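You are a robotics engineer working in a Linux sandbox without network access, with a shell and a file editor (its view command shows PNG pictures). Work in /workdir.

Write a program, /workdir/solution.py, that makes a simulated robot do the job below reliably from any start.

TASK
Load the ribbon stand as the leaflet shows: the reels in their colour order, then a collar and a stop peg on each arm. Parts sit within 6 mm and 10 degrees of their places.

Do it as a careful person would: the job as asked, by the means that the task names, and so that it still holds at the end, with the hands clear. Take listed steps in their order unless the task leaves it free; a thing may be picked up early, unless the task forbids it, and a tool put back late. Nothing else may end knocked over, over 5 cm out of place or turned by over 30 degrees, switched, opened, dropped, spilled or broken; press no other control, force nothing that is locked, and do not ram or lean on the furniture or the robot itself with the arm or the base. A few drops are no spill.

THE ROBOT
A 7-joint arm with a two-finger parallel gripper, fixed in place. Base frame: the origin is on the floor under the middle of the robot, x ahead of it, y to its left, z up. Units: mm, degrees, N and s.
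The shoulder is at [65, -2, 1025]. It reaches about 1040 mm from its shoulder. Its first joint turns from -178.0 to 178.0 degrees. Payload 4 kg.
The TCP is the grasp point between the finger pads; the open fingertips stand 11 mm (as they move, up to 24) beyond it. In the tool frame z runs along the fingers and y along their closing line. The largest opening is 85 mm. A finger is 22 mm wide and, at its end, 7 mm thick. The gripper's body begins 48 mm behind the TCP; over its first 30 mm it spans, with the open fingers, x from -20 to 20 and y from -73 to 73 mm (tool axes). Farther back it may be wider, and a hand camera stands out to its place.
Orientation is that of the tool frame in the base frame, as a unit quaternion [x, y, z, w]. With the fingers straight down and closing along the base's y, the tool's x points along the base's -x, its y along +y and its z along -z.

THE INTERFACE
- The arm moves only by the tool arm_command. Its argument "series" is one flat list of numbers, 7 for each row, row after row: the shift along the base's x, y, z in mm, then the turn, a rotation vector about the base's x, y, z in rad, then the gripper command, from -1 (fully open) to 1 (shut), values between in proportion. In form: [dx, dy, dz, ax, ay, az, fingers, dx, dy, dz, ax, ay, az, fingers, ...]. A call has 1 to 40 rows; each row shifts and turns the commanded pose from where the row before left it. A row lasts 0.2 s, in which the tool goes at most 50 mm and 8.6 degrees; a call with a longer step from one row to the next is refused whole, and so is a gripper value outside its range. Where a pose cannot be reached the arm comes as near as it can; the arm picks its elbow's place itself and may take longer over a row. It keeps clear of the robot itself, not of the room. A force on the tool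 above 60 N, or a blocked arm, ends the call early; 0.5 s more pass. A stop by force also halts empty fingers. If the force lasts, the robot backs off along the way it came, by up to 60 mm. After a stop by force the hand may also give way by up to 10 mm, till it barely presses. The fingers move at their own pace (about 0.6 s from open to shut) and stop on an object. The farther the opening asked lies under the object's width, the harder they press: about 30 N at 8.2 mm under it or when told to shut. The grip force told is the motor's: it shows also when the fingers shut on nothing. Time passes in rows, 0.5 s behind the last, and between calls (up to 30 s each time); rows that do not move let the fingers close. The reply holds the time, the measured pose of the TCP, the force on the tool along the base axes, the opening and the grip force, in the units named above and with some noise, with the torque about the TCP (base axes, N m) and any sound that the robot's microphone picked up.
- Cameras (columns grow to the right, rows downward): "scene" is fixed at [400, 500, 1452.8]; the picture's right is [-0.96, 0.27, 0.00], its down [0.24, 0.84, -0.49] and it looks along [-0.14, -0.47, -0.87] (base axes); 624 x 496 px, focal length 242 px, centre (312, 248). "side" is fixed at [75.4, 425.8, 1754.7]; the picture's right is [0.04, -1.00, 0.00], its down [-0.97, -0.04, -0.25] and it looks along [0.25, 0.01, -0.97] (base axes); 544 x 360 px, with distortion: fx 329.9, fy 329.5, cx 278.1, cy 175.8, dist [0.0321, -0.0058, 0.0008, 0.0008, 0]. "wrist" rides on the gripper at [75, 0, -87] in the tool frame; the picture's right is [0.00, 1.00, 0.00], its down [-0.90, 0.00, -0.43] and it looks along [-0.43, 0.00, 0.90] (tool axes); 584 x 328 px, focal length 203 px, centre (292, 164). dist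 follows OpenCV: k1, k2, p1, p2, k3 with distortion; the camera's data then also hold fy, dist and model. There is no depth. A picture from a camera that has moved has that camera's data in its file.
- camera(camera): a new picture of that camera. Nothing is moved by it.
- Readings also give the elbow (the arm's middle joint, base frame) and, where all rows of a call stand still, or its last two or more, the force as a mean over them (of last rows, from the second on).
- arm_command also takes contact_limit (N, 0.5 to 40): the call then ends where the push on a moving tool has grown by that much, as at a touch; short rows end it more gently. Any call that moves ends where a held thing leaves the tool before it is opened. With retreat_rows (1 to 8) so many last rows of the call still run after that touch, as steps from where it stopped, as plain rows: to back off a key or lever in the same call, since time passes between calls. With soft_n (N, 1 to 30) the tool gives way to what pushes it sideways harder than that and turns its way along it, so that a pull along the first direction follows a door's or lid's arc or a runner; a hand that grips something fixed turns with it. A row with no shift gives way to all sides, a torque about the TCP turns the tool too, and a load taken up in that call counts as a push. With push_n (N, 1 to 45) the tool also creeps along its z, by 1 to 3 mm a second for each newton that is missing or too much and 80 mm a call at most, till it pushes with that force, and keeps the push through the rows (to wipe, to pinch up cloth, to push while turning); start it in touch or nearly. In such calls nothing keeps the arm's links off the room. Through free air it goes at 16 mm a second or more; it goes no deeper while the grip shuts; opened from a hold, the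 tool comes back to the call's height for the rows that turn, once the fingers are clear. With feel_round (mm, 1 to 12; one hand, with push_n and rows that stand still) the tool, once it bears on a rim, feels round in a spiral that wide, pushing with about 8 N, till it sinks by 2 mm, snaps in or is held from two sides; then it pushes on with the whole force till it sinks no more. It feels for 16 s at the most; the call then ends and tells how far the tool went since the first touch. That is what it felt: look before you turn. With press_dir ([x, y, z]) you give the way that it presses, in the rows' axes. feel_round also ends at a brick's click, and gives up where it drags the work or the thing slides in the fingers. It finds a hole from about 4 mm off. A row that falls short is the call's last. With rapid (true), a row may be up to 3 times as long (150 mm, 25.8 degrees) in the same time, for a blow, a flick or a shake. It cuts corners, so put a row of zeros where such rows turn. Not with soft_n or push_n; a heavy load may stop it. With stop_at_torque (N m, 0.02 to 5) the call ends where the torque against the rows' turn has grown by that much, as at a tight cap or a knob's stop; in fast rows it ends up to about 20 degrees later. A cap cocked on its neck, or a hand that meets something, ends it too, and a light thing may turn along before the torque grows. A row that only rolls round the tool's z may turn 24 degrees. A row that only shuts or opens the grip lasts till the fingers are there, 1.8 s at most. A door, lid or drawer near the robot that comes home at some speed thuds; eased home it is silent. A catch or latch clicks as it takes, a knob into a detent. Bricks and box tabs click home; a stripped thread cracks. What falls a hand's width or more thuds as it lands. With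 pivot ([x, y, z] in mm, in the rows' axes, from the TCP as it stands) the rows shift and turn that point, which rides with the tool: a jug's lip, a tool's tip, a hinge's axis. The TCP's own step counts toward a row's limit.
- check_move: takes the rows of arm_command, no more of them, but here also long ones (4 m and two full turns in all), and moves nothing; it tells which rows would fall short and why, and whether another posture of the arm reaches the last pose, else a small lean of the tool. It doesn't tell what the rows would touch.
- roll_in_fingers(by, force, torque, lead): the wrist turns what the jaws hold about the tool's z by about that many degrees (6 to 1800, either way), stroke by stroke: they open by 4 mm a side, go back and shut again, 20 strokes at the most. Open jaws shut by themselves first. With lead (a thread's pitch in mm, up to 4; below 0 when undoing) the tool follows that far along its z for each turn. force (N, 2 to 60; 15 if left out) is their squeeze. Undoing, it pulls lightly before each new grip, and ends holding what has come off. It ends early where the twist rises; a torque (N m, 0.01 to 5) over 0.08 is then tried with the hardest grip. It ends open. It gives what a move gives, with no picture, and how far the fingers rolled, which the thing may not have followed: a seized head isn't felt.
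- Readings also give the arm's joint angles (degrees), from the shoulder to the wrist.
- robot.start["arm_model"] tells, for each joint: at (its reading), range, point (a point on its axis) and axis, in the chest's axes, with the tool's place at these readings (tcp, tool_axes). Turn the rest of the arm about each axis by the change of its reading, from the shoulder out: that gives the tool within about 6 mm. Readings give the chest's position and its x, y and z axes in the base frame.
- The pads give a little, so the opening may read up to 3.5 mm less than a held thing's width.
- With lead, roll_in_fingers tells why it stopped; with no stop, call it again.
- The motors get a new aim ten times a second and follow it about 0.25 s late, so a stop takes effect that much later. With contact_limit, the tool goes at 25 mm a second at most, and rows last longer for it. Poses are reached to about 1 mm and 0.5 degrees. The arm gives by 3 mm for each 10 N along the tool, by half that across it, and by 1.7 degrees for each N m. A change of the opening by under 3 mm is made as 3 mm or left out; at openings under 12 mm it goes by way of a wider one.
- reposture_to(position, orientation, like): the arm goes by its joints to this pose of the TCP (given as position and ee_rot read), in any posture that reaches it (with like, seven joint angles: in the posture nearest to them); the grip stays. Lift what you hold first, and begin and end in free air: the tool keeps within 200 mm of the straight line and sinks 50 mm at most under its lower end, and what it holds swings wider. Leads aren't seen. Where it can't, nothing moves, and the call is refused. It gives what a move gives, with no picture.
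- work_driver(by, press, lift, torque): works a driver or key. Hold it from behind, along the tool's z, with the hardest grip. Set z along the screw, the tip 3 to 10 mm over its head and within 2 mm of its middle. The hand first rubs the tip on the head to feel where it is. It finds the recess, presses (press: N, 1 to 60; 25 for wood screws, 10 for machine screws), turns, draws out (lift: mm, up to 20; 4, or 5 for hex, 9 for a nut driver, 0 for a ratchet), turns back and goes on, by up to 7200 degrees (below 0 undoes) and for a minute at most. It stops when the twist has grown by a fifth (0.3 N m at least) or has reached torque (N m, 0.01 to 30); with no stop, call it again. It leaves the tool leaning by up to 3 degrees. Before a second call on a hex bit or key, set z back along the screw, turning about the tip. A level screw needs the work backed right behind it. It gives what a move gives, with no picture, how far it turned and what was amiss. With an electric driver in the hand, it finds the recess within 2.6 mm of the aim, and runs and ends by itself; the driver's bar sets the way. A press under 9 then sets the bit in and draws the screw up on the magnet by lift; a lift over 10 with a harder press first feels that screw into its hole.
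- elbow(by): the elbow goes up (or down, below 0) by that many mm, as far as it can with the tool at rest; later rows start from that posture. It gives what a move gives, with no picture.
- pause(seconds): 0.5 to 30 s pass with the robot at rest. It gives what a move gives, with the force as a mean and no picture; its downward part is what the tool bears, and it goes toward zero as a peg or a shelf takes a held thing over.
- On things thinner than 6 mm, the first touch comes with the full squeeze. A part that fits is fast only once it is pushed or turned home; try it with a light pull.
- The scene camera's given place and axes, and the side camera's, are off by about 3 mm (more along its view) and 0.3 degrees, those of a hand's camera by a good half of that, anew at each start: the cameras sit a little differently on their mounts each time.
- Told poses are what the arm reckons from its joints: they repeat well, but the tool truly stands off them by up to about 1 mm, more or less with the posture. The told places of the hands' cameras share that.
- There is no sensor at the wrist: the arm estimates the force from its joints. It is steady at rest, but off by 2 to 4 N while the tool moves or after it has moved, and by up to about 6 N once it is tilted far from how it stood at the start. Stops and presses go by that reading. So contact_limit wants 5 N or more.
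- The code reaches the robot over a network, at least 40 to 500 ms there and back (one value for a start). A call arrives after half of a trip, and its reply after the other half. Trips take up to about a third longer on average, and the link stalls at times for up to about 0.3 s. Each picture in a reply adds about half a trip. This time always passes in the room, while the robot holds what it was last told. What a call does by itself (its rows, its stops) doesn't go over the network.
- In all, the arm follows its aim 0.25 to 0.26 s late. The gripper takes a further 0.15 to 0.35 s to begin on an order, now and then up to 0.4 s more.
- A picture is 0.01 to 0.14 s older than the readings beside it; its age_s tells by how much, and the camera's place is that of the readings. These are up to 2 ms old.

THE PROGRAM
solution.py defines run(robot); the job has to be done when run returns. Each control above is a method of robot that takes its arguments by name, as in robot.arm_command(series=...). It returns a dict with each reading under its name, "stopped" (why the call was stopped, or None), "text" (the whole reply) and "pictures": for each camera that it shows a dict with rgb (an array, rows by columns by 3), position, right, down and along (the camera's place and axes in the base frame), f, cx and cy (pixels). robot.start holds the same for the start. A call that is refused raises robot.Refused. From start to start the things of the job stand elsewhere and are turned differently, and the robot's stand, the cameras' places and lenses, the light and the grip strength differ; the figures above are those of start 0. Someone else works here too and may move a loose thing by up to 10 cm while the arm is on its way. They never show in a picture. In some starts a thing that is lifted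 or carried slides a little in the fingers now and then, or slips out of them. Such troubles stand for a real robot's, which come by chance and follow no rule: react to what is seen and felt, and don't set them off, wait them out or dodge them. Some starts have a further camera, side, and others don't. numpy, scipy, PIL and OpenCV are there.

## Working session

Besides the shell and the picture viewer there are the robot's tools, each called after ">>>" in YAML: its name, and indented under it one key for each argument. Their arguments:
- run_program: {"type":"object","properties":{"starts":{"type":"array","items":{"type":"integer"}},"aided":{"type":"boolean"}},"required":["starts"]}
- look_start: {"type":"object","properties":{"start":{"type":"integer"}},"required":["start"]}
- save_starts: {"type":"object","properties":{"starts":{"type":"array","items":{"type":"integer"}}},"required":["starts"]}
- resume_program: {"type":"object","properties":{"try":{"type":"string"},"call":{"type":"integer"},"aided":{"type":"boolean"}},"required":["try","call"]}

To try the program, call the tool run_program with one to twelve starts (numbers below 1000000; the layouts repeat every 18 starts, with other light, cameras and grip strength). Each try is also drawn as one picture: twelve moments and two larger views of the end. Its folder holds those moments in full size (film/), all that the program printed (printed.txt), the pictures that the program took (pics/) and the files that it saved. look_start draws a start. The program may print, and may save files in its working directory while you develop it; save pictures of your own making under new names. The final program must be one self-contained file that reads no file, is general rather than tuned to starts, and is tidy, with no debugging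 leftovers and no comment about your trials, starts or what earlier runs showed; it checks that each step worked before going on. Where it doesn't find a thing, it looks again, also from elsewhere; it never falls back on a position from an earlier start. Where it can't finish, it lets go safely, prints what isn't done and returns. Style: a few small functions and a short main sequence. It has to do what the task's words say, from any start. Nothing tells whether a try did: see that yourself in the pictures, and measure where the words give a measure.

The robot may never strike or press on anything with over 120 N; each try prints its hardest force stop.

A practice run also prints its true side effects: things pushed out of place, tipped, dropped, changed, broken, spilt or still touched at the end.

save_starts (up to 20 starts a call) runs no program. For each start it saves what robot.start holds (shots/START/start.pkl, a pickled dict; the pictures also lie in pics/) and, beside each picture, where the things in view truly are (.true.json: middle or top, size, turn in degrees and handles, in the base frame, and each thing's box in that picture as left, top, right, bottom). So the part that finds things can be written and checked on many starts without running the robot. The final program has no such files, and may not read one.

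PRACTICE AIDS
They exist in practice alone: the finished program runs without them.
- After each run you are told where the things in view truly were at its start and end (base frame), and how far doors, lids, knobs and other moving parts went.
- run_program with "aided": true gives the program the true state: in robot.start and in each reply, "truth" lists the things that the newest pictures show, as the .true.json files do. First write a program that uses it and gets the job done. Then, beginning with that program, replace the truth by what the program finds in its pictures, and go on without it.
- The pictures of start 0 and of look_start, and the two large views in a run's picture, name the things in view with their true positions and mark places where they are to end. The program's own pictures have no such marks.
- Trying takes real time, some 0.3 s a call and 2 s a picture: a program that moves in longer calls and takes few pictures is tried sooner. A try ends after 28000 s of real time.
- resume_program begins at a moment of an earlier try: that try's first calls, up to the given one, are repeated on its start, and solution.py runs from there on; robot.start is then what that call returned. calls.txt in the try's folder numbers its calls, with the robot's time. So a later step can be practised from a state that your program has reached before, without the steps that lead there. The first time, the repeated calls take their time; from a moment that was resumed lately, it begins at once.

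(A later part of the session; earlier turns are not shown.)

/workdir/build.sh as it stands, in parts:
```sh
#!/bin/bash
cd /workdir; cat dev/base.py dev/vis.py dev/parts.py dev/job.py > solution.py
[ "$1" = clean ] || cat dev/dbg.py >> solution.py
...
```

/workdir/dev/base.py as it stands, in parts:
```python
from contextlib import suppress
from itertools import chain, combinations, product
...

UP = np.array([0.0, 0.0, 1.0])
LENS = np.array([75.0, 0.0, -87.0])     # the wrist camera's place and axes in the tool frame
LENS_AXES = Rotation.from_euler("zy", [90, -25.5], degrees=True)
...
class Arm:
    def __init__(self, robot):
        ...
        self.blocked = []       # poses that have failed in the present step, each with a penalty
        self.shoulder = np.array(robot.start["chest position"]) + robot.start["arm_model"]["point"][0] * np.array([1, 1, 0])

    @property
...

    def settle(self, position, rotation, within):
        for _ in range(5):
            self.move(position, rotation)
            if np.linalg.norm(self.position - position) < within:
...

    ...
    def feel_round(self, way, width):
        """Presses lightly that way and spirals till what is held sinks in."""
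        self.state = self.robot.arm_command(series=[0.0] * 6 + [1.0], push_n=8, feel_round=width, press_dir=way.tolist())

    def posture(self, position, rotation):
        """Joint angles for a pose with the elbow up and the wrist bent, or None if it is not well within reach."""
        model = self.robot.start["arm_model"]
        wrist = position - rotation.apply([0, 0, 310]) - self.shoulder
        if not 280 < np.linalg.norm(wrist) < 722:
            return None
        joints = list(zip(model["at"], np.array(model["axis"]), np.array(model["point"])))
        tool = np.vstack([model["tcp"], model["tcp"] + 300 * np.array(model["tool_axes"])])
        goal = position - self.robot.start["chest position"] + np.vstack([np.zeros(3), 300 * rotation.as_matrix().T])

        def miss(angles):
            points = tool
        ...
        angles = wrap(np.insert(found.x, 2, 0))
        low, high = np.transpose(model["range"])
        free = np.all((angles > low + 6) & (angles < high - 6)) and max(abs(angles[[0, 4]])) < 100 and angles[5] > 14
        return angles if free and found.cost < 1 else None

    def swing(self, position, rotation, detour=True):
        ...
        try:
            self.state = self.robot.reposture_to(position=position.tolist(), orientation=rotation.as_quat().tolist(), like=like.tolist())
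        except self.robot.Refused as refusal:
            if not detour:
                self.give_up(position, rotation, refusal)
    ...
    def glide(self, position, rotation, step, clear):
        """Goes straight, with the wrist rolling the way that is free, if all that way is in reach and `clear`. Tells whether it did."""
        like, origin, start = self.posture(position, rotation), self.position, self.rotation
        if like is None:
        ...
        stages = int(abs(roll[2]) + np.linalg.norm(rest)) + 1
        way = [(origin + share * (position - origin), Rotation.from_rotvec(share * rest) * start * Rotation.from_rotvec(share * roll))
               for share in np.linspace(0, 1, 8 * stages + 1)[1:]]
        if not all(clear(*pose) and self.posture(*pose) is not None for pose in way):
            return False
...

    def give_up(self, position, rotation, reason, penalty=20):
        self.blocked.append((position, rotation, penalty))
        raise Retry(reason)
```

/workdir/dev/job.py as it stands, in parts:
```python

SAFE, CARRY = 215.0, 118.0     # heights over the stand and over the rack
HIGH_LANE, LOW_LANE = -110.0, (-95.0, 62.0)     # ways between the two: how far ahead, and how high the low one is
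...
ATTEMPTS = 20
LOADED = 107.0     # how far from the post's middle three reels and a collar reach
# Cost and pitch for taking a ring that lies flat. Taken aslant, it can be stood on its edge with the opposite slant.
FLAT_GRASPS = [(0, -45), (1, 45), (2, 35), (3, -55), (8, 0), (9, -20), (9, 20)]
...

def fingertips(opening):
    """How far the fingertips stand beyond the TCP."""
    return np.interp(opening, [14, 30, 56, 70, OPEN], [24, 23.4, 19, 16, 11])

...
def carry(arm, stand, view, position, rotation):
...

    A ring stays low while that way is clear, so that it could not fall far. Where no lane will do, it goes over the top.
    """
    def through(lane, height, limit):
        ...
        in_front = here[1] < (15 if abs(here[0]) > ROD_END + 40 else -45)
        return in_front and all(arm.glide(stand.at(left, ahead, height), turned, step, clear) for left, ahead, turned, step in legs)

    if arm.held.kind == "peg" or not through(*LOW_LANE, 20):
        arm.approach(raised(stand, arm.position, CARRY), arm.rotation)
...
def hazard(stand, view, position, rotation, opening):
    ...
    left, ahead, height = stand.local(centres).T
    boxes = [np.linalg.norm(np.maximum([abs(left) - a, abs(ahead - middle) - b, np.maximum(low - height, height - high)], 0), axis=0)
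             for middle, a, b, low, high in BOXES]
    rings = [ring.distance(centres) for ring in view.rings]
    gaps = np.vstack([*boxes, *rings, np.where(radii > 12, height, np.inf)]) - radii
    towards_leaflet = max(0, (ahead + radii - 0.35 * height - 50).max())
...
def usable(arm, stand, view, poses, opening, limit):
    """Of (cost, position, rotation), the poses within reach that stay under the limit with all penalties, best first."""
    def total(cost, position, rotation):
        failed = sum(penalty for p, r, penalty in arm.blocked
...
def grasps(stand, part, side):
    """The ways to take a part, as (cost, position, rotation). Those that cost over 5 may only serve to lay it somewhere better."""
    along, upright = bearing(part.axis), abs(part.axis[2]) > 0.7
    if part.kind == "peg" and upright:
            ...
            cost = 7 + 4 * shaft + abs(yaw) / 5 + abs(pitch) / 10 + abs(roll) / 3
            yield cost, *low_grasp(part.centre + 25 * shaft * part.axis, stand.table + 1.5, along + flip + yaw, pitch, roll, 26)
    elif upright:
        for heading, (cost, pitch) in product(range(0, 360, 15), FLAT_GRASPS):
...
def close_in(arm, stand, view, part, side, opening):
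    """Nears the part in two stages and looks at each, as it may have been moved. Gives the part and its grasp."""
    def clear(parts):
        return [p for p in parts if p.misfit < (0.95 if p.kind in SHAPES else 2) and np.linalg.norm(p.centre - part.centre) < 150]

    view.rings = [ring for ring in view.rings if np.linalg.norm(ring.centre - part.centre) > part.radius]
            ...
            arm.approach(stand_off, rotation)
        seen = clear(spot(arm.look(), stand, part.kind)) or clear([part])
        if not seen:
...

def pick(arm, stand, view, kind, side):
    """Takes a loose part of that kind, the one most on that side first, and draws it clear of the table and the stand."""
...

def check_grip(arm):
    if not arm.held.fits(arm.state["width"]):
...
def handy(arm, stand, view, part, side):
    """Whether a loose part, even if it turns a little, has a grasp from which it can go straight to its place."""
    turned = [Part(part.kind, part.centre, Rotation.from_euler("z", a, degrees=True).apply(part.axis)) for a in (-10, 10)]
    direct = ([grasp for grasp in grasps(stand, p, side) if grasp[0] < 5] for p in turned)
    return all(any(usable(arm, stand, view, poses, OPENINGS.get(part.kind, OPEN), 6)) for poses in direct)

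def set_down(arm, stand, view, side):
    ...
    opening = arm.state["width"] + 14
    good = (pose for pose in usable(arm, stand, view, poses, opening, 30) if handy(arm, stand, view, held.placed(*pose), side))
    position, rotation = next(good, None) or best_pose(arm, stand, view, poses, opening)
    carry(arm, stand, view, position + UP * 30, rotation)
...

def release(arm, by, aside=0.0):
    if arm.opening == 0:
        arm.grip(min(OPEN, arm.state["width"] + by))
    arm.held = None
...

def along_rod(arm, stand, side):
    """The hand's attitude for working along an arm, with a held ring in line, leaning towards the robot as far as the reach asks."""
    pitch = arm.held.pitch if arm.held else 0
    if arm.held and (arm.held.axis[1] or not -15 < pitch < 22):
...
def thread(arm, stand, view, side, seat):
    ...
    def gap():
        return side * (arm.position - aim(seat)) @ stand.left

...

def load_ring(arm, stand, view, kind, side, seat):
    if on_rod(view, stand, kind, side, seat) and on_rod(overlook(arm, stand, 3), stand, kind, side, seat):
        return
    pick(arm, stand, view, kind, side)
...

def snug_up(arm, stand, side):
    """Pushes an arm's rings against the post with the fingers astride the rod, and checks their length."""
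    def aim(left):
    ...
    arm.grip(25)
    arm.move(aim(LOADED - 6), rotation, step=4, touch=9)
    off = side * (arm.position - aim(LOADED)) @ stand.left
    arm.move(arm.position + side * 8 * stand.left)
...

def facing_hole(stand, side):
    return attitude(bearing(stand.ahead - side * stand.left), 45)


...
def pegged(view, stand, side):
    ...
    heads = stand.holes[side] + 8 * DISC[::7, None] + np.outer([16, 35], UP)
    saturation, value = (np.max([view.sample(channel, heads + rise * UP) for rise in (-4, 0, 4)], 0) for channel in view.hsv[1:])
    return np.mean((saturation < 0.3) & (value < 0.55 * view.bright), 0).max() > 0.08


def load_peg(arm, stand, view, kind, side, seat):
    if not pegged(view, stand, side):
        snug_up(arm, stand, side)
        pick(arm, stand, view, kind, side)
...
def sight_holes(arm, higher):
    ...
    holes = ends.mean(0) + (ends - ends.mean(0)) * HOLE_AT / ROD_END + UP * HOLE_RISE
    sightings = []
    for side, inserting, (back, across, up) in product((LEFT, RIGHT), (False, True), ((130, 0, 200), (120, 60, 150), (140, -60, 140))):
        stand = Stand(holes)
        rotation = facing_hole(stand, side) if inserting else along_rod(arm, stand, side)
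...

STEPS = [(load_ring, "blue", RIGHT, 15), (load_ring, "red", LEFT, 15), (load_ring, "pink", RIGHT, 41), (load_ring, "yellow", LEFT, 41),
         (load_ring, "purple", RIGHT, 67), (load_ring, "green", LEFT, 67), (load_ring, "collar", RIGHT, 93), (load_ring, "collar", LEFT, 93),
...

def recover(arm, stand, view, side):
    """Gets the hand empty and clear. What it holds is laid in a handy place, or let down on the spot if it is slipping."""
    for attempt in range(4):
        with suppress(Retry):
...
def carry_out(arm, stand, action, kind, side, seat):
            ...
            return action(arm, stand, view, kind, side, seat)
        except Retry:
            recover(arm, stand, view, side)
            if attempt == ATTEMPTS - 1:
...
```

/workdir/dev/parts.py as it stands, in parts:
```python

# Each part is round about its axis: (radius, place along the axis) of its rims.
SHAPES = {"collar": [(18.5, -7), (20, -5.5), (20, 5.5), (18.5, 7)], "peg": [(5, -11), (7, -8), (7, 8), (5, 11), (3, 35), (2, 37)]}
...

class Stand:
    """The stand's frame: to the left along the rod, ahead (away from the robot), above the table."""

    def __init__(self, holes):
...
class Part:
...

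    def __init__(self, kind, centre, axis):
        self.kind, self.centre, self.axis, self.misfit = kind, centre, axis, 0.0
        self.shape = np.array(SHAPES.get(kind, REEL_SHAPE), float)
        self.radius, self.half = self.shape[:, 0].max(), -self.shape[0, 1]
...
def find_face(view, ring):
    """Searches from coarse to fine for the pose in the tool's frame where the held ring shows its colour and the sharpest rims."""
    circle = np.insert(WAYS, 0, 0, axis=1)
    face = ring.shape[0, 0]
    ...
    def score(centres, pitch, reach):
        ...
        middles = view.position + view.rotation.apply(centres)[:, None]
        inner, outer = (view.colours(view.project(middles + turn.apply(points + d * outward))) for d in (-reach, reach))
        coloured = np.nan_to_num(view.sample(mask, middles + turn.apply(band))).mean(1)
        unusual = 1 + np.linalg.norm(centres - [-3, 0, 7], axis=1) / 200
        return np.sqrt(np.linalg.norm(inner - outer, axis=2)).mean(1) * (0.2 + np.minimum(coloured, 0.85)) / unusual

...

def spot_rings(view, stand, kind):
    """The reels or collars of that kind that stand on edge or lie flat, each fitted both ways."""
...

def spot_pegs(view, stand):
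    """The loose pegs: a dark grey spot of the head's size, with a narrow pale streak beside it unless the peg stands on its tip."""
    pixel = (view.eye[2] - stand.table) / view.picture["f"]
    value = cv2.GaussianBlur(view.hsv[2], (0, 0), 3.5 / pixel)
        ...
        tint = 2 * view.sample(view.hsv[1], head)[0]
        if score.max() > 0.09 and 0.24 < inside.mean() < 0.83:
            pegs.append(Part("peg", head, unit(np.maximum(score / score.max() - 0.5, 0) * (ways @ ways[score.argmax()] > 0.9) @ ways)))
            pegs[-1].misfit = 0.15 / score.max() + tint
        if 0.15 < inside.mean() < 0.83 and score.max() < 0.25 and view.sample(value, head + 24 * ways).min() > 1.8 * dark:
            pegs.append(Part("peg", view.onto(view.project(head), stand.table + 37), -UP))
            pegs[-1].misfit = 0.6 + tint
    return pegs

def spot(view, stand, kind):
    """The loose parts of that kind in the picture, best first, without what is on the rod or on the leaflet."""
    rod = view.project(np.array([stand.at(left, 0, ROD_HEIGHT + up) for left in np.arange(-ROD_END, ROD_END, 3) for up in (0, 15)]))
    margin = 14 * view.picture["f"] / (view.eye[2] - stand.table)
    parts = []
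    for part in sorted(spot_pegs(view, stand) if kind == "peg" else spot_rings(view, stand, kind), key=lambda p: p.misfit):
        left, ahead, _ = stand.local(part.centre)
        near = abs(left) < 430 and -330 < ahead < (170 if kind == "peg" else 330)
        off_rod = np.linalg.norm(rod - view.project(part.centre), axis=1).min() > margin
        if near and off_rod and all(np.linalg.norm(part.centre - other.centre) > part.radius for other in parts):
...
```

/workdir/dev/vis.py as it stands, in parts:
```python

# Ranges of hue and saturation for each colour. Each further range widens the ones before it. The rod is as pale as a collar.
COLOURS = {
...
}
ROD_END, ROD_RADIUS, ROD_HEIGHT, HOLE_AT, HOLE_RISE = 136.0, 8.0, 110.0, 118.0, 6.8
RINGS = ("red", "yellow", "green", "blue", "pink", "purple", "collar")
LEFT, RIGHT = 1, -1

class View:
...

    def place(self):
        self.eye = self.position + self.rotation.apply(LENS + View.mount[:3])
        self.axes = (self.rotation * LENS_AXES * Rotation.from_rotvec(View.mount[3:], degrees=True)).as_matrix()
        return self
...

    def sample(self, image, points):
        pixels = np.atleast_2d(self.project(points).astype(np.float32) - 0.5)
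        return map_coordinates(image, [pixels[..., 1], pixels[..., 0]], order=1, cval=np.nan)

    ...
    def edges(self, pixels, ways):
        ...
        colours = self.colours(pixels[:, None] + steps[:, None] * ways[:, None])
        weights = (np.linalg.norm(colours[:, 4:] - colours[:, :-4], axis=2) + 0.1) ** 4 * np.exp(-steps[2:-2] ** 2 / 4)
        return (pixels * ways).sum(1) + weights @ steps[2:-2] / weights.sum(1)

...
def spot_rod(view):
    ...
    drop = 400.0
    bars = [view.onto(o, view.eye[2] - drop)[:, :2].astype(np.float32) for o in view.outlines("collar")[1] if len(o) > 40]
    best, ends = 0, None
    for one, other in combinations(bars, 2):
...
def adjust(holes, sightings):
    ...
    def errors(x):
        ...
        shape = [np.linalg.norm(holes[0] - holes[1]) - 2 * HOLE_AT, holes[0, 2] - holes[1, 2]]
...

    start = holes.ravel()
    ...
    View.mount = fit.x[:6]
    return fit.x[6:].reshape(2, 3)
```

```bash
cd /workdir && cp -r dev dev_029 && python3 - <<'E'
from ed import *
B,V,P,J='dev/base.py','dev/vis.py','dev/parts.py','dev/job.py'
# ---- base
sub(B,'from contextlib import suppress','''"""Loads the ribbon stand: three reels, a collar and a stop peg on each arm. Lengths are in mm, angles in degrees.

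The wrist camera finds the stand and every part. Each step is checked, and begun again from a new look if it failed.
"""
from contextlib import suppress''')
sub(B,'''UP = np.array([0.0, 0.0, 1.0])
''','''# ---- The arm ----

UP = np.array([0.0, 0.0, 1.0])
''')
sub(B,'''        self.shoulder = np.array(robot.start["chest position"]) + robot.start["arm_model"]["point"][0] * np.array([1, 1, 0])
''','''        self.chest, self.model = np.array(robot.start["chest position"]), robot.start["arm_model"]
        self.shoulder = self.chest + np.multiply(self.model["point"][0], [1, 1, 0])
''')
sub(B,'''    def settle(self, position, rotation, within):
''','''    def settle(self, position, rotation, within):
        """Repeats a move till the hand stands that near its aim."""
''')
sub(B,'''        self.state = self.robot.arm_command(series=[0.0] * 6 + [1.0], push_n=8, feel_round=width, press_dir=way.tolist())
''','''        still = [0.0] * 6 + [1.0]
        self.state = self.robot.arm_command(series=still, push_n=8, feel_round=width, press_dir=way.tolist())
''')
between(B,'''        model = self.robot.start["arm_model"]
''','''        def miss(angles):''','''        wrist = position - rotation.apply([0, 0, 310]) - self.shoulder
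        if not 280 < np.linalg.norm(wrist) < 722:
            return None
        joints = list(zip(self.model["at"], np.array(self.model["axis"]), np.array(self.model["point"])))
        tool = np.vstack([self.model["tcp"], self.model["tcp"] + 300 * np.array(self.model["tool_axes"])])
        goal = position - self.chest + np.vstack([np.zeros(3), 300 * rotation.as_matrix().T])

''')
sub(B,'np.transpose(model["range"])','np.transpose(self.model["range"])')
sub(B,'''        free = np.all((angles > low + 6) & (angles < high - 6)) and max(abs(angles[[0, 4]])) < 100 and angles[5] > 14
''','''        free = all(angles > low + 6) and all(angles < high - 6) and max(abs(angles[[0, 4]])) < 100 and angles[5] > 14
''')
sub(B,'''            self.state = self.robot.reposture_to(position=position.tolist(), orientation=rotation.as_quat().tolist(), like=like.tolist())
''','''            self.state = self.robot.reposture_to(position=position.tolist(), orientation=rotation.as_quat().tolist(),
                                                 like=like.tolist())
''')
sub(B,'''        """Goes straight, with the wrist rolling the way that is free, if all that way is in reach and `clear`. Tells whether it did."""
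''','''        """Goes straight, rolling the way that is free, if all that way is in reach and `clear`. Tells if it did."""
''')
sub(B,'''        way = [(origin + share * (position - origin), Rotation.from_rotvec(share * rest) * start * Rotation.from_rotvec(share * roll))
''','''        way = [(origin + share * (position - origin),
                Rotation.from_rotvec(share * rest) * start * Rotation.from_rotvec(share * roll))
''')
sub(B,'''penalty=20):
''','''penalty=20):
        """Marks a pose as one to avoid, and has the step begun again."""
''')
# ---- vis
between(V,'# Ranges of hue','''    "pink"''','''# ---- Finding the stand ----

# Ranges of hue and saturation; each further one widens those before it. The rod is as pale as a collar.
COLOURS = {
    "red": [(348, 372, 0.5, 1)],
    "purple": [(262, 305, 0.3, 1)],
    "blue": [(205, 235, 0.35, 1)],
    "green": [(105, 165, 0.3, 1)],
''')
sub(V,'''ROD_END, ROD_RADIUS, ROD_HEIGHT, HOLE_AT, HOLE_RISE = 136.0, 8.0, 110.0, 118.0, 6.8
RINGS = ("red", "yellow", "green", "blue", "pink", "purple", "collar")
''','''ROD_END, HOLE_AT = 136.0, 118.0         # from the post's middle
ROD_HEIGHT, HOLE_RISE = 110.0, 6.8      # the rod's axis over the table, and a hole's rim over that axis
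''')
sub(V,'''    def place(self):
''','''    def place(self):
        """Sets the camera's pose from the hand's, with the present estimate of the mount."""
''')
sub(V,'''    def sample(self, image, points):
''','''    def sample(self, image, points):
        """The image's values where these points of the room appear; NaN outside it."""
''')
sub(V,'''        weights = (np.linalg.norm(colours[:, 4:] - colours[:, :-4], axis=2) + 0.1) ** 4 * np.exp(-steps[2:-2] ** 2 / 4)
''','''        change = np.linalg.norm(colours[:, 4:] - colours[:, :-4], axis=2)
        weights = (change + 0.1) ** 4 * np.exp(-steps[2:-2] ** 2 / 4)
''')
sub(V,'''    bars = [view.onto(o, view.eye[2] - drop)[:, :2].astype(np.float32) for o in view.outlines("collar")[1] if len(o) > 40]
''','''    bars = [np.float32(view.onto(o, view.eye[2] - drop)[:, :2]) for o in view.outlines("collar")[1] if len(o) > 40]
''')
sub(V,'''        return np.concatenate([*seen, x[:3] / [1.5, 1.2, 2.5], x[3:6] / 0.2, np.array(shape) / 0.4, (holes.ravel() - start) / 20])
''','''        priors = [x[:3] / [1.5, 1.2, 2.5], x[3:6] / 0.2, np.array(shape) / 0.4, (holes.ravel() - start) / 20]
        return np.concatenate(seen + priors)
''')
sub(V,'''    fit = least_squares(errors, np.r_[View.mount, start], loss="soft_l1", x_scale="jac")
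    View.mount = fit.x[:6]
    return fit.x[6:].reshape(2, 3)''','''    found = least_squares(errors, np.r_[View.mount, start], loss="soft_l1", x_scale="jac")
    View.mount = found.x[:6]
    return found.x[6:].reshape(2, 3)''')
# ---- parts
between(P,'# Each part is round','''

class Stand''','''# ---- Finding the parts ----

RINGS = ("red", "yellow", "green", "blue", "pink", "purple", "collar")
# Each part is round about its axis: (radius, place along the axis) of its rims.
SHAPES = {"collar": [(18.5, -7), (20, -5.5), (20, 5.5), (18.5, 7)],
          "peg": [(5, -11), (7, -8), (7, 8), (5, 11), (3, 35), (2, 37)]}
REEL_SHAPE, BORE = [(28.6, -13), (29, -12.6), (29, 12.6), (28.6, 13)], 9.4
WAYS = np.array([level(a)[:2] for a in np.arange(0, 360, 10)])
DISC = np.array([(x, y, 0) for x, y in product(np.linspace(-1, 1, 31), repeat=2) if np.hypot(x, y) <= 1])
''')
sub(P,'''    """Searches from coarse to fine for the pose in the tool's frame where the held ring shows its colour and the sharpest rims."""
''','''    """Searches, coarse to fine, for the pose in the hand at which the held ring shows its colour and sharp rims."""
''')
sub(P,'''        inner, outer = (view.colours(view.project(middles + turn.apply(points + d * outward))) for d in (-reach, reach))
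        coloured''','''        inner, outer = (view.project(middles + turn.apply(points + d * outward)) for d in (-reach, reach))
        sharp = np.sqrt(np.linalg.norm(view.colours(inner) - view.colours(outer), axis=2)).mean(1)
        coloured''')
sub(P,'''        return np.sqrt(np.linalg.norm(inner - outer, axis=2)).mean(1) * (0.2''','''        return sharp * (0.2''')
between(P,'''def spot_rings''','''def spot_pegs''','''def fit_outline(view, stand, model, outline):
    """The ring, on edge or lying flat, that fits a patch's outline best."""
    corners, middle = outline[(outline @ WAYS.T).argmax(0)], outline.mean(0)
    poses = [(level(a), model.radius + 2) for a in (0, 60, 120)] + [(UP, model.half)]
    guesses = [Part(model.kind, view.onto(middle, stand.table + height), axis) for axis, height in poses]
    ring = min((fit(view, guess, view.edges(corners, WAYS)) for guess in guesses), key=lambda ring: ring.misfit)
    ring = rough = fit(view, ring, (corners * WAYS).sum(1) + 0.5)
    for _ in range(3):
        ring = fit(view, ring, view.edges(extremes(view, ring), WAYS))
    ring.misfit = rough.misfit
    return ring


def spot_rings(view, stand, kind):
    """The reels or collars of that kind: patches of their colour, size and shape that stand out from the ground."""
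    model, rings = Part(kind, UP, UP), []
    core = np.float32(view.masks(kind)[:2].max(0))
    for outline in chain(*view.outlines(kind)):
        rim = np.float32(view.onto(outline, stand.table + model.radius)[:, :2])
        if not 0.5 < cv2.contourArea(cv2.convexHull(rim)) / (4 * model.radius * model.half) < 5:
            continue
        ring = fit_outline(view, stand, model, outline)
        inside, outside = view.colours(extremes(view, ring) + np.array([-2 * WAYS, 2 * WAYS]))
        stands_out = np.median(np.linalg.norm(inside - outside, axis=1)) > 0.14 * view.bright
        coloured = np.mean(view.sample(core, 0.75 * ring.rims() + 0.25 * ring.centre) > 0.5) > 0.15
        if ring.misfit < 2 and stands_out and coloured:
            rings.append(ring)
    return rings


''')
sub(P,'''    """The loose pegs: a dark grey spot of the head's size, with a narrow pale streak beside it unless the peg stands on its tip."""
''','''    """The pegs: a dark grey spot of a head's size, with a narrow pale streak beside it unless it stands on its tip."""
''')
between(P,'''        if score.max() > 0.09 and''','''    return pegs''','''        if score.max() > 0.09 and 0.24 < inside.mean() < 0.83:
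            weights = np.maximum(score / score.max() - 0.5, 0) * (ways @ ways[score.argmax()] > 0.9)
            pegs.append(Part("peg", head, unit(weights @ ways), 0.15 / score.max() + tint))
        alone = view.sample(value, head + 24 * ways).min() > 1.8 * dark
        if score.max() < 0.25 and 0.15 < inside.mean() < 0.83 and alone:
            pegs.append(Part("peg", view.onto(view.project(head), stand.table + 37), -UP, 0.6 + tint))
''')
sub(P,'''    def __init__(self, kind, centre, axis):
        self.kind, self.centre, self.axis, self.misfit = kind, centre, axis, 0.0
''','''    def __init__(self, kind, centre, axis, misfit=0.0):
        self.kind, self.centre, self.axis, self.misfit = kind, centre, axis, misfit
''')
sub(P,'''    rod = view.project(np.array([stand.at(left, 0, ROD_HEIGHT + up) for left in np.arange(-ROD_END, ROD_END, 3) for up in (0, 15)]))
    margin = 14 * view.picture["f"] / (view.eye[2] - stand.table)
    parts = []
    for part in sorted(spot_pegs(view, stand) if kind == "peg" else spot_rings(view, stand, kind), key=lambda p: p.misfit):
''','''    rod = [stand.at(left, 0, ROD_HEIGHT + up) for left in np.arange(-ROD_END, ROD_END, 3) for up in (0, 15)]
    margin = 14 * view.picture["f"] / (view.eye[2] - stand.table)
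    seen, parts = spot_pegs(view, stand) if kind == "peg" else spot_rings(view, stand, kind), []
    for part in sorted(seen, key=lambda p: p.misfit):
''')
sub(P,'np.linalg.norm(rod - view.project(part.centre), axis=1)','np.linalg.norm(view.project(rod) - view.project(part.centre), axis=1)')
# ---- job
between(J,'SAFE, CARRY','''

def fingertips''','''# ---- Moving parts about ----

SAFE, CARRY = 215.0, 118.0                      # heights over the stand and over the rack
HIGH_LANE, LOW_LANE = -110.0, (-95.0, 62.0)     # ways between the two: how far ahead, and how high the low one is
GENTLE = 9.0                                    # mm a row with a part in the hand
OPENINGS = {"peg": 26, "collar": 66}
# The loaded stand and the rack's block as boxes: ahead, half length, half depth, bottom, top.
BOXES = np.array([(0, 45, 60, 0, 16), (0, 65, 11, 0, 16), (0, 15, 30, 0, 138), (0, 107, 29, 79, 137),
                  (0, 136, 8, 102, 140), (-189, 40, 16, 0, 30)], float)
# Cost and pitch for taking a ring that lies flat. Taken aslant, it can be stood on its edge with the opposite slant.
FLAT_GRASPS = [(0, -45), (1, 45), (2, 35), (3, -55), (8, 0), (9, -20), (9, 20)]
''')
sub(J,'''    A ring stays low while that way is clear, so that it could not fall far. Where no lane will do, it goes over the top.
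''','''    A ring stays low where that is clear, so that it could not fall far. Where no lane will do, it goes over the top.
''')
sub(J,'''        return in_front and all(arm.glide(stand.at(left, ahead, height), turned, step, clear) for left, ahead, turned, step in legs)
''','''        return in_front and all(arm.glide(stand.at(left, ahead, height), turned, step, clear)
                                for left, ahead, turned, step in legs)
''')
sub(J,'''    boxes = [np.linalg.norm(np.maximum([abs(left) - a, abs(ahead - middle) - b, np.maximum(low - height, height - high)], 0), axis=0)
             for middle, a, b, low, high in BOXES]
    rings = [ring.distance(centres) for ring in view.rings]
    gaps = np.vstack([*boxes, *rings, np.where''','''    beyond = [[abs(left) - a, abs(ahead - middle) - b, np.maximum(low - height, height - high)]
              for middle, a, b, low, high in BOXES]
    boxes = np.linalg.norm(np.maximum(beyond, 0), axis=1)
    rings = [ring.distance(centres) for ring in view.rings]
    gaps = np.vstack([*boxes, *rings, np.where''')
sub(J,'''    """Of (cost, position, rotation), the poses within reach that stay under the limit with all penalties, best first."""
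''','''    """Of (cost, position, rotation), the poses in reach that stay under the limit with all penalties, best first."""
''')
sub(J,'''    """The ways to take a part, as (cost, position, rotation). Those that cost over 5 may only serve to lay it somewhere better."""
''','''    """The ways to take a part, as (cost, position, rotation). Those over 5 may only serve to lay it down better."""
''')
sub(J,'''            yield cost, *low_grasp(part.centre + 25 * shaft * part.axis, stand.table + 1.5, along + flip + yaw, pitch, roll, 26)
''','''            point = part.centre + 25 * shaft * part.axis
            yield cost, *low_grasp(point, stand.table + 1.5, along + flip + yaw, pitch, roll, OPENINGS["peg"])
''')
sub(J,'''    def clear(parts):
        return [p for p in parts if p.misfit < (0.95 if p.kind in SHAPES else 2) and np.linalg.norm(p.centre - part.centre) < 150]
''','''    def likely(parts):
        worst = 0.95 if part.kind in ("collar", "peg") else 2
        return [p for p in parts if p.misfit < worst and np.linalg.norm(p.centre - part.centre) < 150]
''')
sub(J,'clear(spot(arm.look(), stand, part.kind)) or clear([part])','likely(spot(arm.look(), stand, part.kind)) or likely([part])')
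between(J,'def pick(','def check_grip','''def grasp(arm, part, position, rotation, opening):
    """Goes down round the part, feeling for the table by a peg that lies on it, and shuts the fingers."""
    arm.grip(opening)
    feels_table = part.kind == "peg" and not part.axis[2]
    arm.move(position + rotation.apply([0, 0, 4.5 * feels_table]), rotation, step=5, touch=9)
    if np.linalg.norm(arm.position - position) > (5.5 if part.kind == "peg" else 12):
        arm.give_up(position, rotation, "the fingers met something")
    if feels_table:
        corners = rotation.apply([(x, y, fingertips(opening)) for x in (-11, 11) for y in (-20, 20)])
        part.centre[2] = arm.position[2] + corners[:, 2].min() + part.radius
        arm.move(arm.position + UP, step=5)
    arm.grip(0)
    held = part.gripped(arm.position, arm.rotation)
    if not held.fits(arm.state["width"]):
        arm.give_up(position, rotation, f"the fingers missed the {part.kind}", 5)
    arm.held = held


def pick(arm, stand, view, kind, side):
    """Takes a loose part of that kind, the one most on that side first, and draws it clear of table and stand."""
    opening = OPENINGS.get(kind, OPEN)
    arm.grip(max(opening, 50))
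    for part in sorted(spot(view, stand, kind), key=lambda p: p.misfit - side * stand.local(p.centre)[0] / 500)[:3]:
        if found := close_in(arm, stand, view, part, side, opening):
            break
    else:
        raise Retry(f"no {kind} in sight")
    grasp(arm, *found, opening)
    way_out = [arm.position - arm.rotation.apply([0, 0, gap]) for gap in range(10, 151, 20)]
    outside = (point for point in way_out if any(abs(stand.local(point)[:2]) > [ROD_END + 60, 80]))
    arm.approach(next(outside, way_out[-1]), arm.rotation)
    check_grip(arm)


''')
sub(J,'''    turned = [Part(part.kind, part.centre, Rotation.from_euler("z", a, degrees=True).apply(part.axis)) for a in (-10, 10)]
    direct = ([grasp for grasp in grasps(stand, p, side) if grasp[0] < 5] for p in turned)
''','''    axes = Rotation.from_rotvec(np.outer([-10, 10], UP), degrees=True).apply(part.axis)
    direct = ([way for way in grasps(stand, Part(part.kind, part.centre, axis), side) if way[0] < 5] for axis in axes)
''')
sub(J,'''    good = (pose for pose in usable(arm, stand, view, poses, opening, 30) if handy(arm, stand, view, held.placed(*pose), side))
''','''    free = usable(arm, stand, view, poses, opening, 30)
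    good = (pose for pose in free if handy(arm, stand, view, held.placed(*pose), side))
''')
sub(J,'''def release(arm, by, aside=0.0):
''','''def release(arm, by, aside=0.0):
    """Opens shut fingers by that much, steps aside and backs off."""
''')
sub(J,'''def along_rod(arm, stand, side):
    """The hand's attitude for working along an arm, with a held ring in line, leaning towards the robot as far as the reach asks."""
''','''# ---- The steps ----

LOADED = 107.0      # how far from the post's middle three reels and a collar reach
LOOKOUTS = [(0, -220), (-170, -200), (170, -200), (0, -120), (-280, -100), (280, -100), (-200, 20), (200, 20)]
# Where a peg's tip tries for its hole, along and across the hand's heading.
POKES = [(0, 0), (1.6, 0), (-1.6, 0), (0.8, 1.4), (-0.8, -1.4), (0.8, -1.4), (-0.8, 1.4), (3.2, 0), (-3.2, 0)]


def along_rod(arm, stand, side):
    """The attitude for working along an arm, with a held ring in line, leaning to the robot as the reach asks."""
''')
sub(J,'''def facing_hole(stand, side):
''','''def facing_hole(stand, side):
    """The attitude for working at a peg hole."""
''')
sub(J,'''    saturation, value = (np.max([view.sample(channel, heads + rise * UP) for rise in (-4, 0, 4)], 0) for channel in view.hsv[1:])
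''','''    saturation, value = (np.max([view.sample(channel, heads + rise * UP) for rise in (-4, 0, 4)], 0)
                         for channel in view.hsv[1:])
''')
sub(J,'''    sightings = []
    for side, inserting, (back, across, up) in product((LEFT, RIGHT), (False, True), ((130, 0, 200), (120, 60, 150), (140, -60, 140))):
''','''    sightings, offsets = [], ((130, 0, 200), (120, 60, 150), (140, -60, 140))
    for side, inserting, (back, across, up) in product((LEFT, RIGHT), (False, True), offsets):
''')
between(J,'STEPS = [','''

def recover''','''# ---- The job ----

ATTEMPTS = 20
# The leaflet's steps, each with the part's seat: how far from the post's middle it begins.
STEPS = [
    (load_ring, "blue", RIGHT, 15), (load_ring, "red", LEFT, 15),
    (load_ring, "pink", RIGHT, 41), (load_ring, "yellow", LEFT, 41),
    (load_ring, "purple", RIGHT, 67), (load_ring, "green", LEFT, 67),
    (load_ring, "collar", RIGHT, 93), (load_ring, "collar", LEFT, 93),
    (load_peg, "peg", RIGHT, LOADED), (load_peg, "peg", LEFT, LOADED),
]
''')
sub(J,'LOADED = 107.0      # how far from the post\'s middle three reels and a collar reach\n','')
sub(J,'"peg", RIGHT, LOADED), (load_peg, "peg", LEFT, LOADED)','"peg", RIGHT, 107), (load_peg, "peg", LEFT, 107)')
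sub(J,'''# The leaflet's steps, each with the part's seat: how far from the post's middle it begins.''','''# The leaflet's steps, each with its seat: how far from the post's middle the things before it on that arm reach.''')
sub(J,'''def snug_up(arm, stand, side):
    """Pushes an arm's rings against the post with the fingers astride the rod, and checks their length."""''','''def snug_up(arm, stand, side, seat):
    """Pushes an arm's rings against the post with the fingers astride the rod, and checks that they end at `seat`."""''')
sub(J,'aim(LOADED - 6)','aim(seat - 6)'); sub(J,'aim(LOADED)','aim(seat)'); sub(J,'        snug_up(arm, stand, side)\n','        snug_up(arm, stand, side, seat)\n')
sub(J,'''    """Gets the hand empty and clear. What it holds is laid in a handy place, or let down on the spot if it is slipping."""''','''    """Gets the hand empty and clear. What it holds is laid in a handy place, or let down on the spot if it slips."""''')
sub(J,'''        except Retry:
            recover''','''        except (Retry, arm.robot.Refused):
            recover''')
sub(J,'''def load_ring(arm, stand, view, kind, side, seat):
''','''def load_ring(arm, stand, view, kind, side, seat):
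    """Threads a ring on unless it is there already, and looks that it has stayed on."""
''')
sub(J,'''def load_peg(arm, stand, view, kind, side, seat):
''','''def load_peg(arm, stand, view, kind, side, seat):
    """Puts a peg in behind the rings unless it is there already, and feels that it is home."""
''')
E
./build.sh clean; awk 'length>120{print FNR": "$0}' solution.py; wc solution.py
```

```text
  998  6437 49849 solution.py
```

```bash
cd /workdir && cat dev_029/{base,vis,parts,job}.py > /tmp/old.py && cat > t57.py <<'E'
import sys; sys.path.insert(0,'/tmp')
import old, solution as new, tl, pickle, geo, ih, numpy as np, t27
for run in ('029_start92','028_start86'):
    S=pickle.load(open(f'runs/{run}/stand.pkl','rb')); P,_,_=ih.pics(run); L=pickle.load(open(f'runs/{run}/looks.pkl','rb'))
    for l in L[16::9]:
        res=[]
        for m in (old,new):
            m.View.white=S['white']; m.View.mount=S['mount']; st=m.Stand(np.array([S['holes'][1],S['holes'][-1]]))
            v=m.View(geo.load(P[l[0]]),l[1],m.Rotation.from_quat(l[2]))
            ps=[p for k in (*m.RINGS,'peg') for p in m.spot(v,st,k)]; v.rings=[p for p in ps if p.kind!='peg']
            r=t27.Fake(); r.start=pickle.load(open(f'shots/{int(run[-2:])%18}/start.pkl','rb')); arm=m.Arm(r)
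            o=[x for p in ps for x in (*p.centre,*p.axis,p.misfit)]
            for p in ps[-2:]:
                o+=[m.hazard(st,v,*g[1:],30) for g in list(m.grasps(st,p,1))[::17]]+[m.handy(arm,st,v,p,1)]
            res.append(np.array(o,float))
        print(run,l[0],len(res[0]),len(res[0])==len(res[1]) and np.abs(res[0]-res[1]).max(initial=0))
E
timeout 500 python3 t57.py; sed -n '/^# ---- Moving parts/,$p' solution.py | sed -n '1,20p;145,215p'
```

```text
029_start92 53 68 0.0
029_start92 118 33 0.0
029_start92 183 61 0.0
029_start92 235 33 0.0
029_start92 296 33 0.0
029_start92 365 47 0.0
029_start92 450 40 0.0
029_start92 533 20 0.0
028_start86 52 75 0.0
028_start86 123 31 0.0
028_start86 193 61 0.0
028_start86 250 33 0.0
028_start86 325 40 0.0
028_start86 375 18 0.0
028_start86 459 40 0.0
028_start86 534 20 0.0
028_start86 623 40 0.0
028_start86 731 54 0.0
# ---- Moving parts about ----

SAFE, CARRY = 215.0, 118.0                      # heights over the stand and over the rack
HIGH_LANE, LOW_LANE = -110.0, (-95.0, 62.0)     # ways between the two: how far ahead, and how high the low one is
GENTLE = 9.0                                    # mm a row with a part in the hand
OPENINGS = {"peg": 26, "collar": 66}
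# The loaded stand and the rack's block as boxes: ahead, half length, half depth, bottom, top.
BOXES = np.array([(0, 45, 60, 0, 16), (0, 65, 11, 0, 16), (0, 15, 30, 0, 138), (0, 107, 29, 79, 137),
                  (0, 136, 8, 102, 140), (-189, 40, 16, 0, 30)], float)
# Cost and pitch for taking a ring that lies flat. Taken aslant, it can be stood on its edge with the opposite slant.
FLAT_GRASPS = [(0, -45), (1, 45), (2, 35), (3, -55), (8, 0), (9, -20), (9, 20)]


def fingertips(opening):
    """How far the fingertips stand beyond the TCP."""
    return np.interp(opening, [14, 30, 56, 70, OPEN], [24, 23.4, 19, 16, 11])


def raised(stand, position, height=SAFE):
    return np.append(position[:2], max(position[2], stand.table + height))
    view.rings = [ring for ring in view.rings if np.linalg.norm(ring.centre - part.centre) > part.radius]
    position, rotation = best_pose(arm, stand, view, grasps(stand, part, side), opening)
    gap = 150
    for _ in range(6):
        stand_off = position - rotation.apply([0, 0, gap])
        if gap == 150:
            travel(arm, stand, stand_off, rotation)
        else:
            arm.approach(stand_off, rotation)
        seen = likely(spot(arm.look(), stand, part.kind)) or likely([part])
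        if not seen:
            return None
        part, before = min(seen, key=lambda p: p.misfit + np.linalg.norm(p.centre - part.centre) / 150), position
        poses = [(cost - 4 * (turn_between(r, rotation) < 12), p, r) for cost, p, r in grasps(stand, part, side)]
        position, rotation = best_pose(arm, stand, view, poses, opening)
        steady = np.linalg.norm(position - before) < 20 and turn_between(rotation, arm.rotation) < 25
        if steady and gap < 150:
            arm.approach(position - rotation.apply([0, 0, gap]), rotation)
            return part, position, rotation
        gap = 70 if steady else 150
    return None


def grasp(arm, part, position, rotation, opening):
    """Goes down round the part, feeling for the table by a peg that lies on it, and shuts the fingers."""
    arm.grip(opening)
    feels_table = part.kind == "peg" and not part.axis[2]
    arm.move(position + rotation.apply([0, 0, 4.5 * feels_table]), rotation, step=5, touch=9)
    if np.linalg.norm(arm.position - position) > (5.5 if part.kind == "peg" else 12):
        arm.give_up(position, rotation, "the fingers met something")
    if feels_table:
        corners = rotation.apply([(x, y, fingertips(opening)) for x in (-11, 11) for y in (-20, 20)])
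        part.centre[2] = arm.position[2] + corners[:, 2].min() + part.radius
        arm.move(arm.position + UP, step=5)
    arm.grip(0)
    held = part.gripped(arm.position, arm.rotation)
    if not held.fits(arm.state["width"]):
        arm.give_up(position, rotation, f"the fingers missed the {part.kind}", 5)
    arm.held = held


def pick(arm, stand, view, kind, side):
    """Takes a loose part of that kind, the one most on that side first, and draws it clear of table and stand."""
    opening = OPENINGS.get(kind, OPEN)
    arm.grip(max(opening, 50))
    for part in sorted(spot(view, stand, kind), key=lambda p: p.misfit - side * stand.local(p.centre)[0] / 500)[:3]:
        if found := close_in(arm, stand, view, part, side, opening):
            break
    else:
        raise Retry(f"no {kind} in sight")
    grasp(arm, *found, opening)
    way_out = [arm.position - arm.rotation.apply([0, 0, gap]) for gap in range(10, 151, 20)]
    outside = (point for point in way_out if any(abs(stand.local(point)[:2]) > [ROD_END + 60, 80]))
    arm.approach(next(outside, way_out[-1]), arm.rotation)
    check_grip(arm)


def check_grip(arm):
    if not arm.held.fits(arm.state["width"]):
        raise Retry(f"the {arm.held.kind} has slipped")


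def handy(arm, stand, view, part, side):
    """Whether a loose part, even if it turns a little, has a grasp from which it can go straight to its place."""
    axes = Rotation.from_rotvec(np.outer([-10, 10], UP), degrees=True).apply(part.axis)
    direct = ([way for way in grasps(stand, Part(part.kind, part.centre, axis), side) if way[0] < 5] for axis in axes)
    return all(any(usable(arm, stand, view, poses, OPENINGS.get(part.kind, OPEN), 6)) for poses in direct)


def set_down(arm, stand, view, side):
    """Lays what is held on a bare patch of the table where it is handy; a ring on its edge if the grasp allows."""
```

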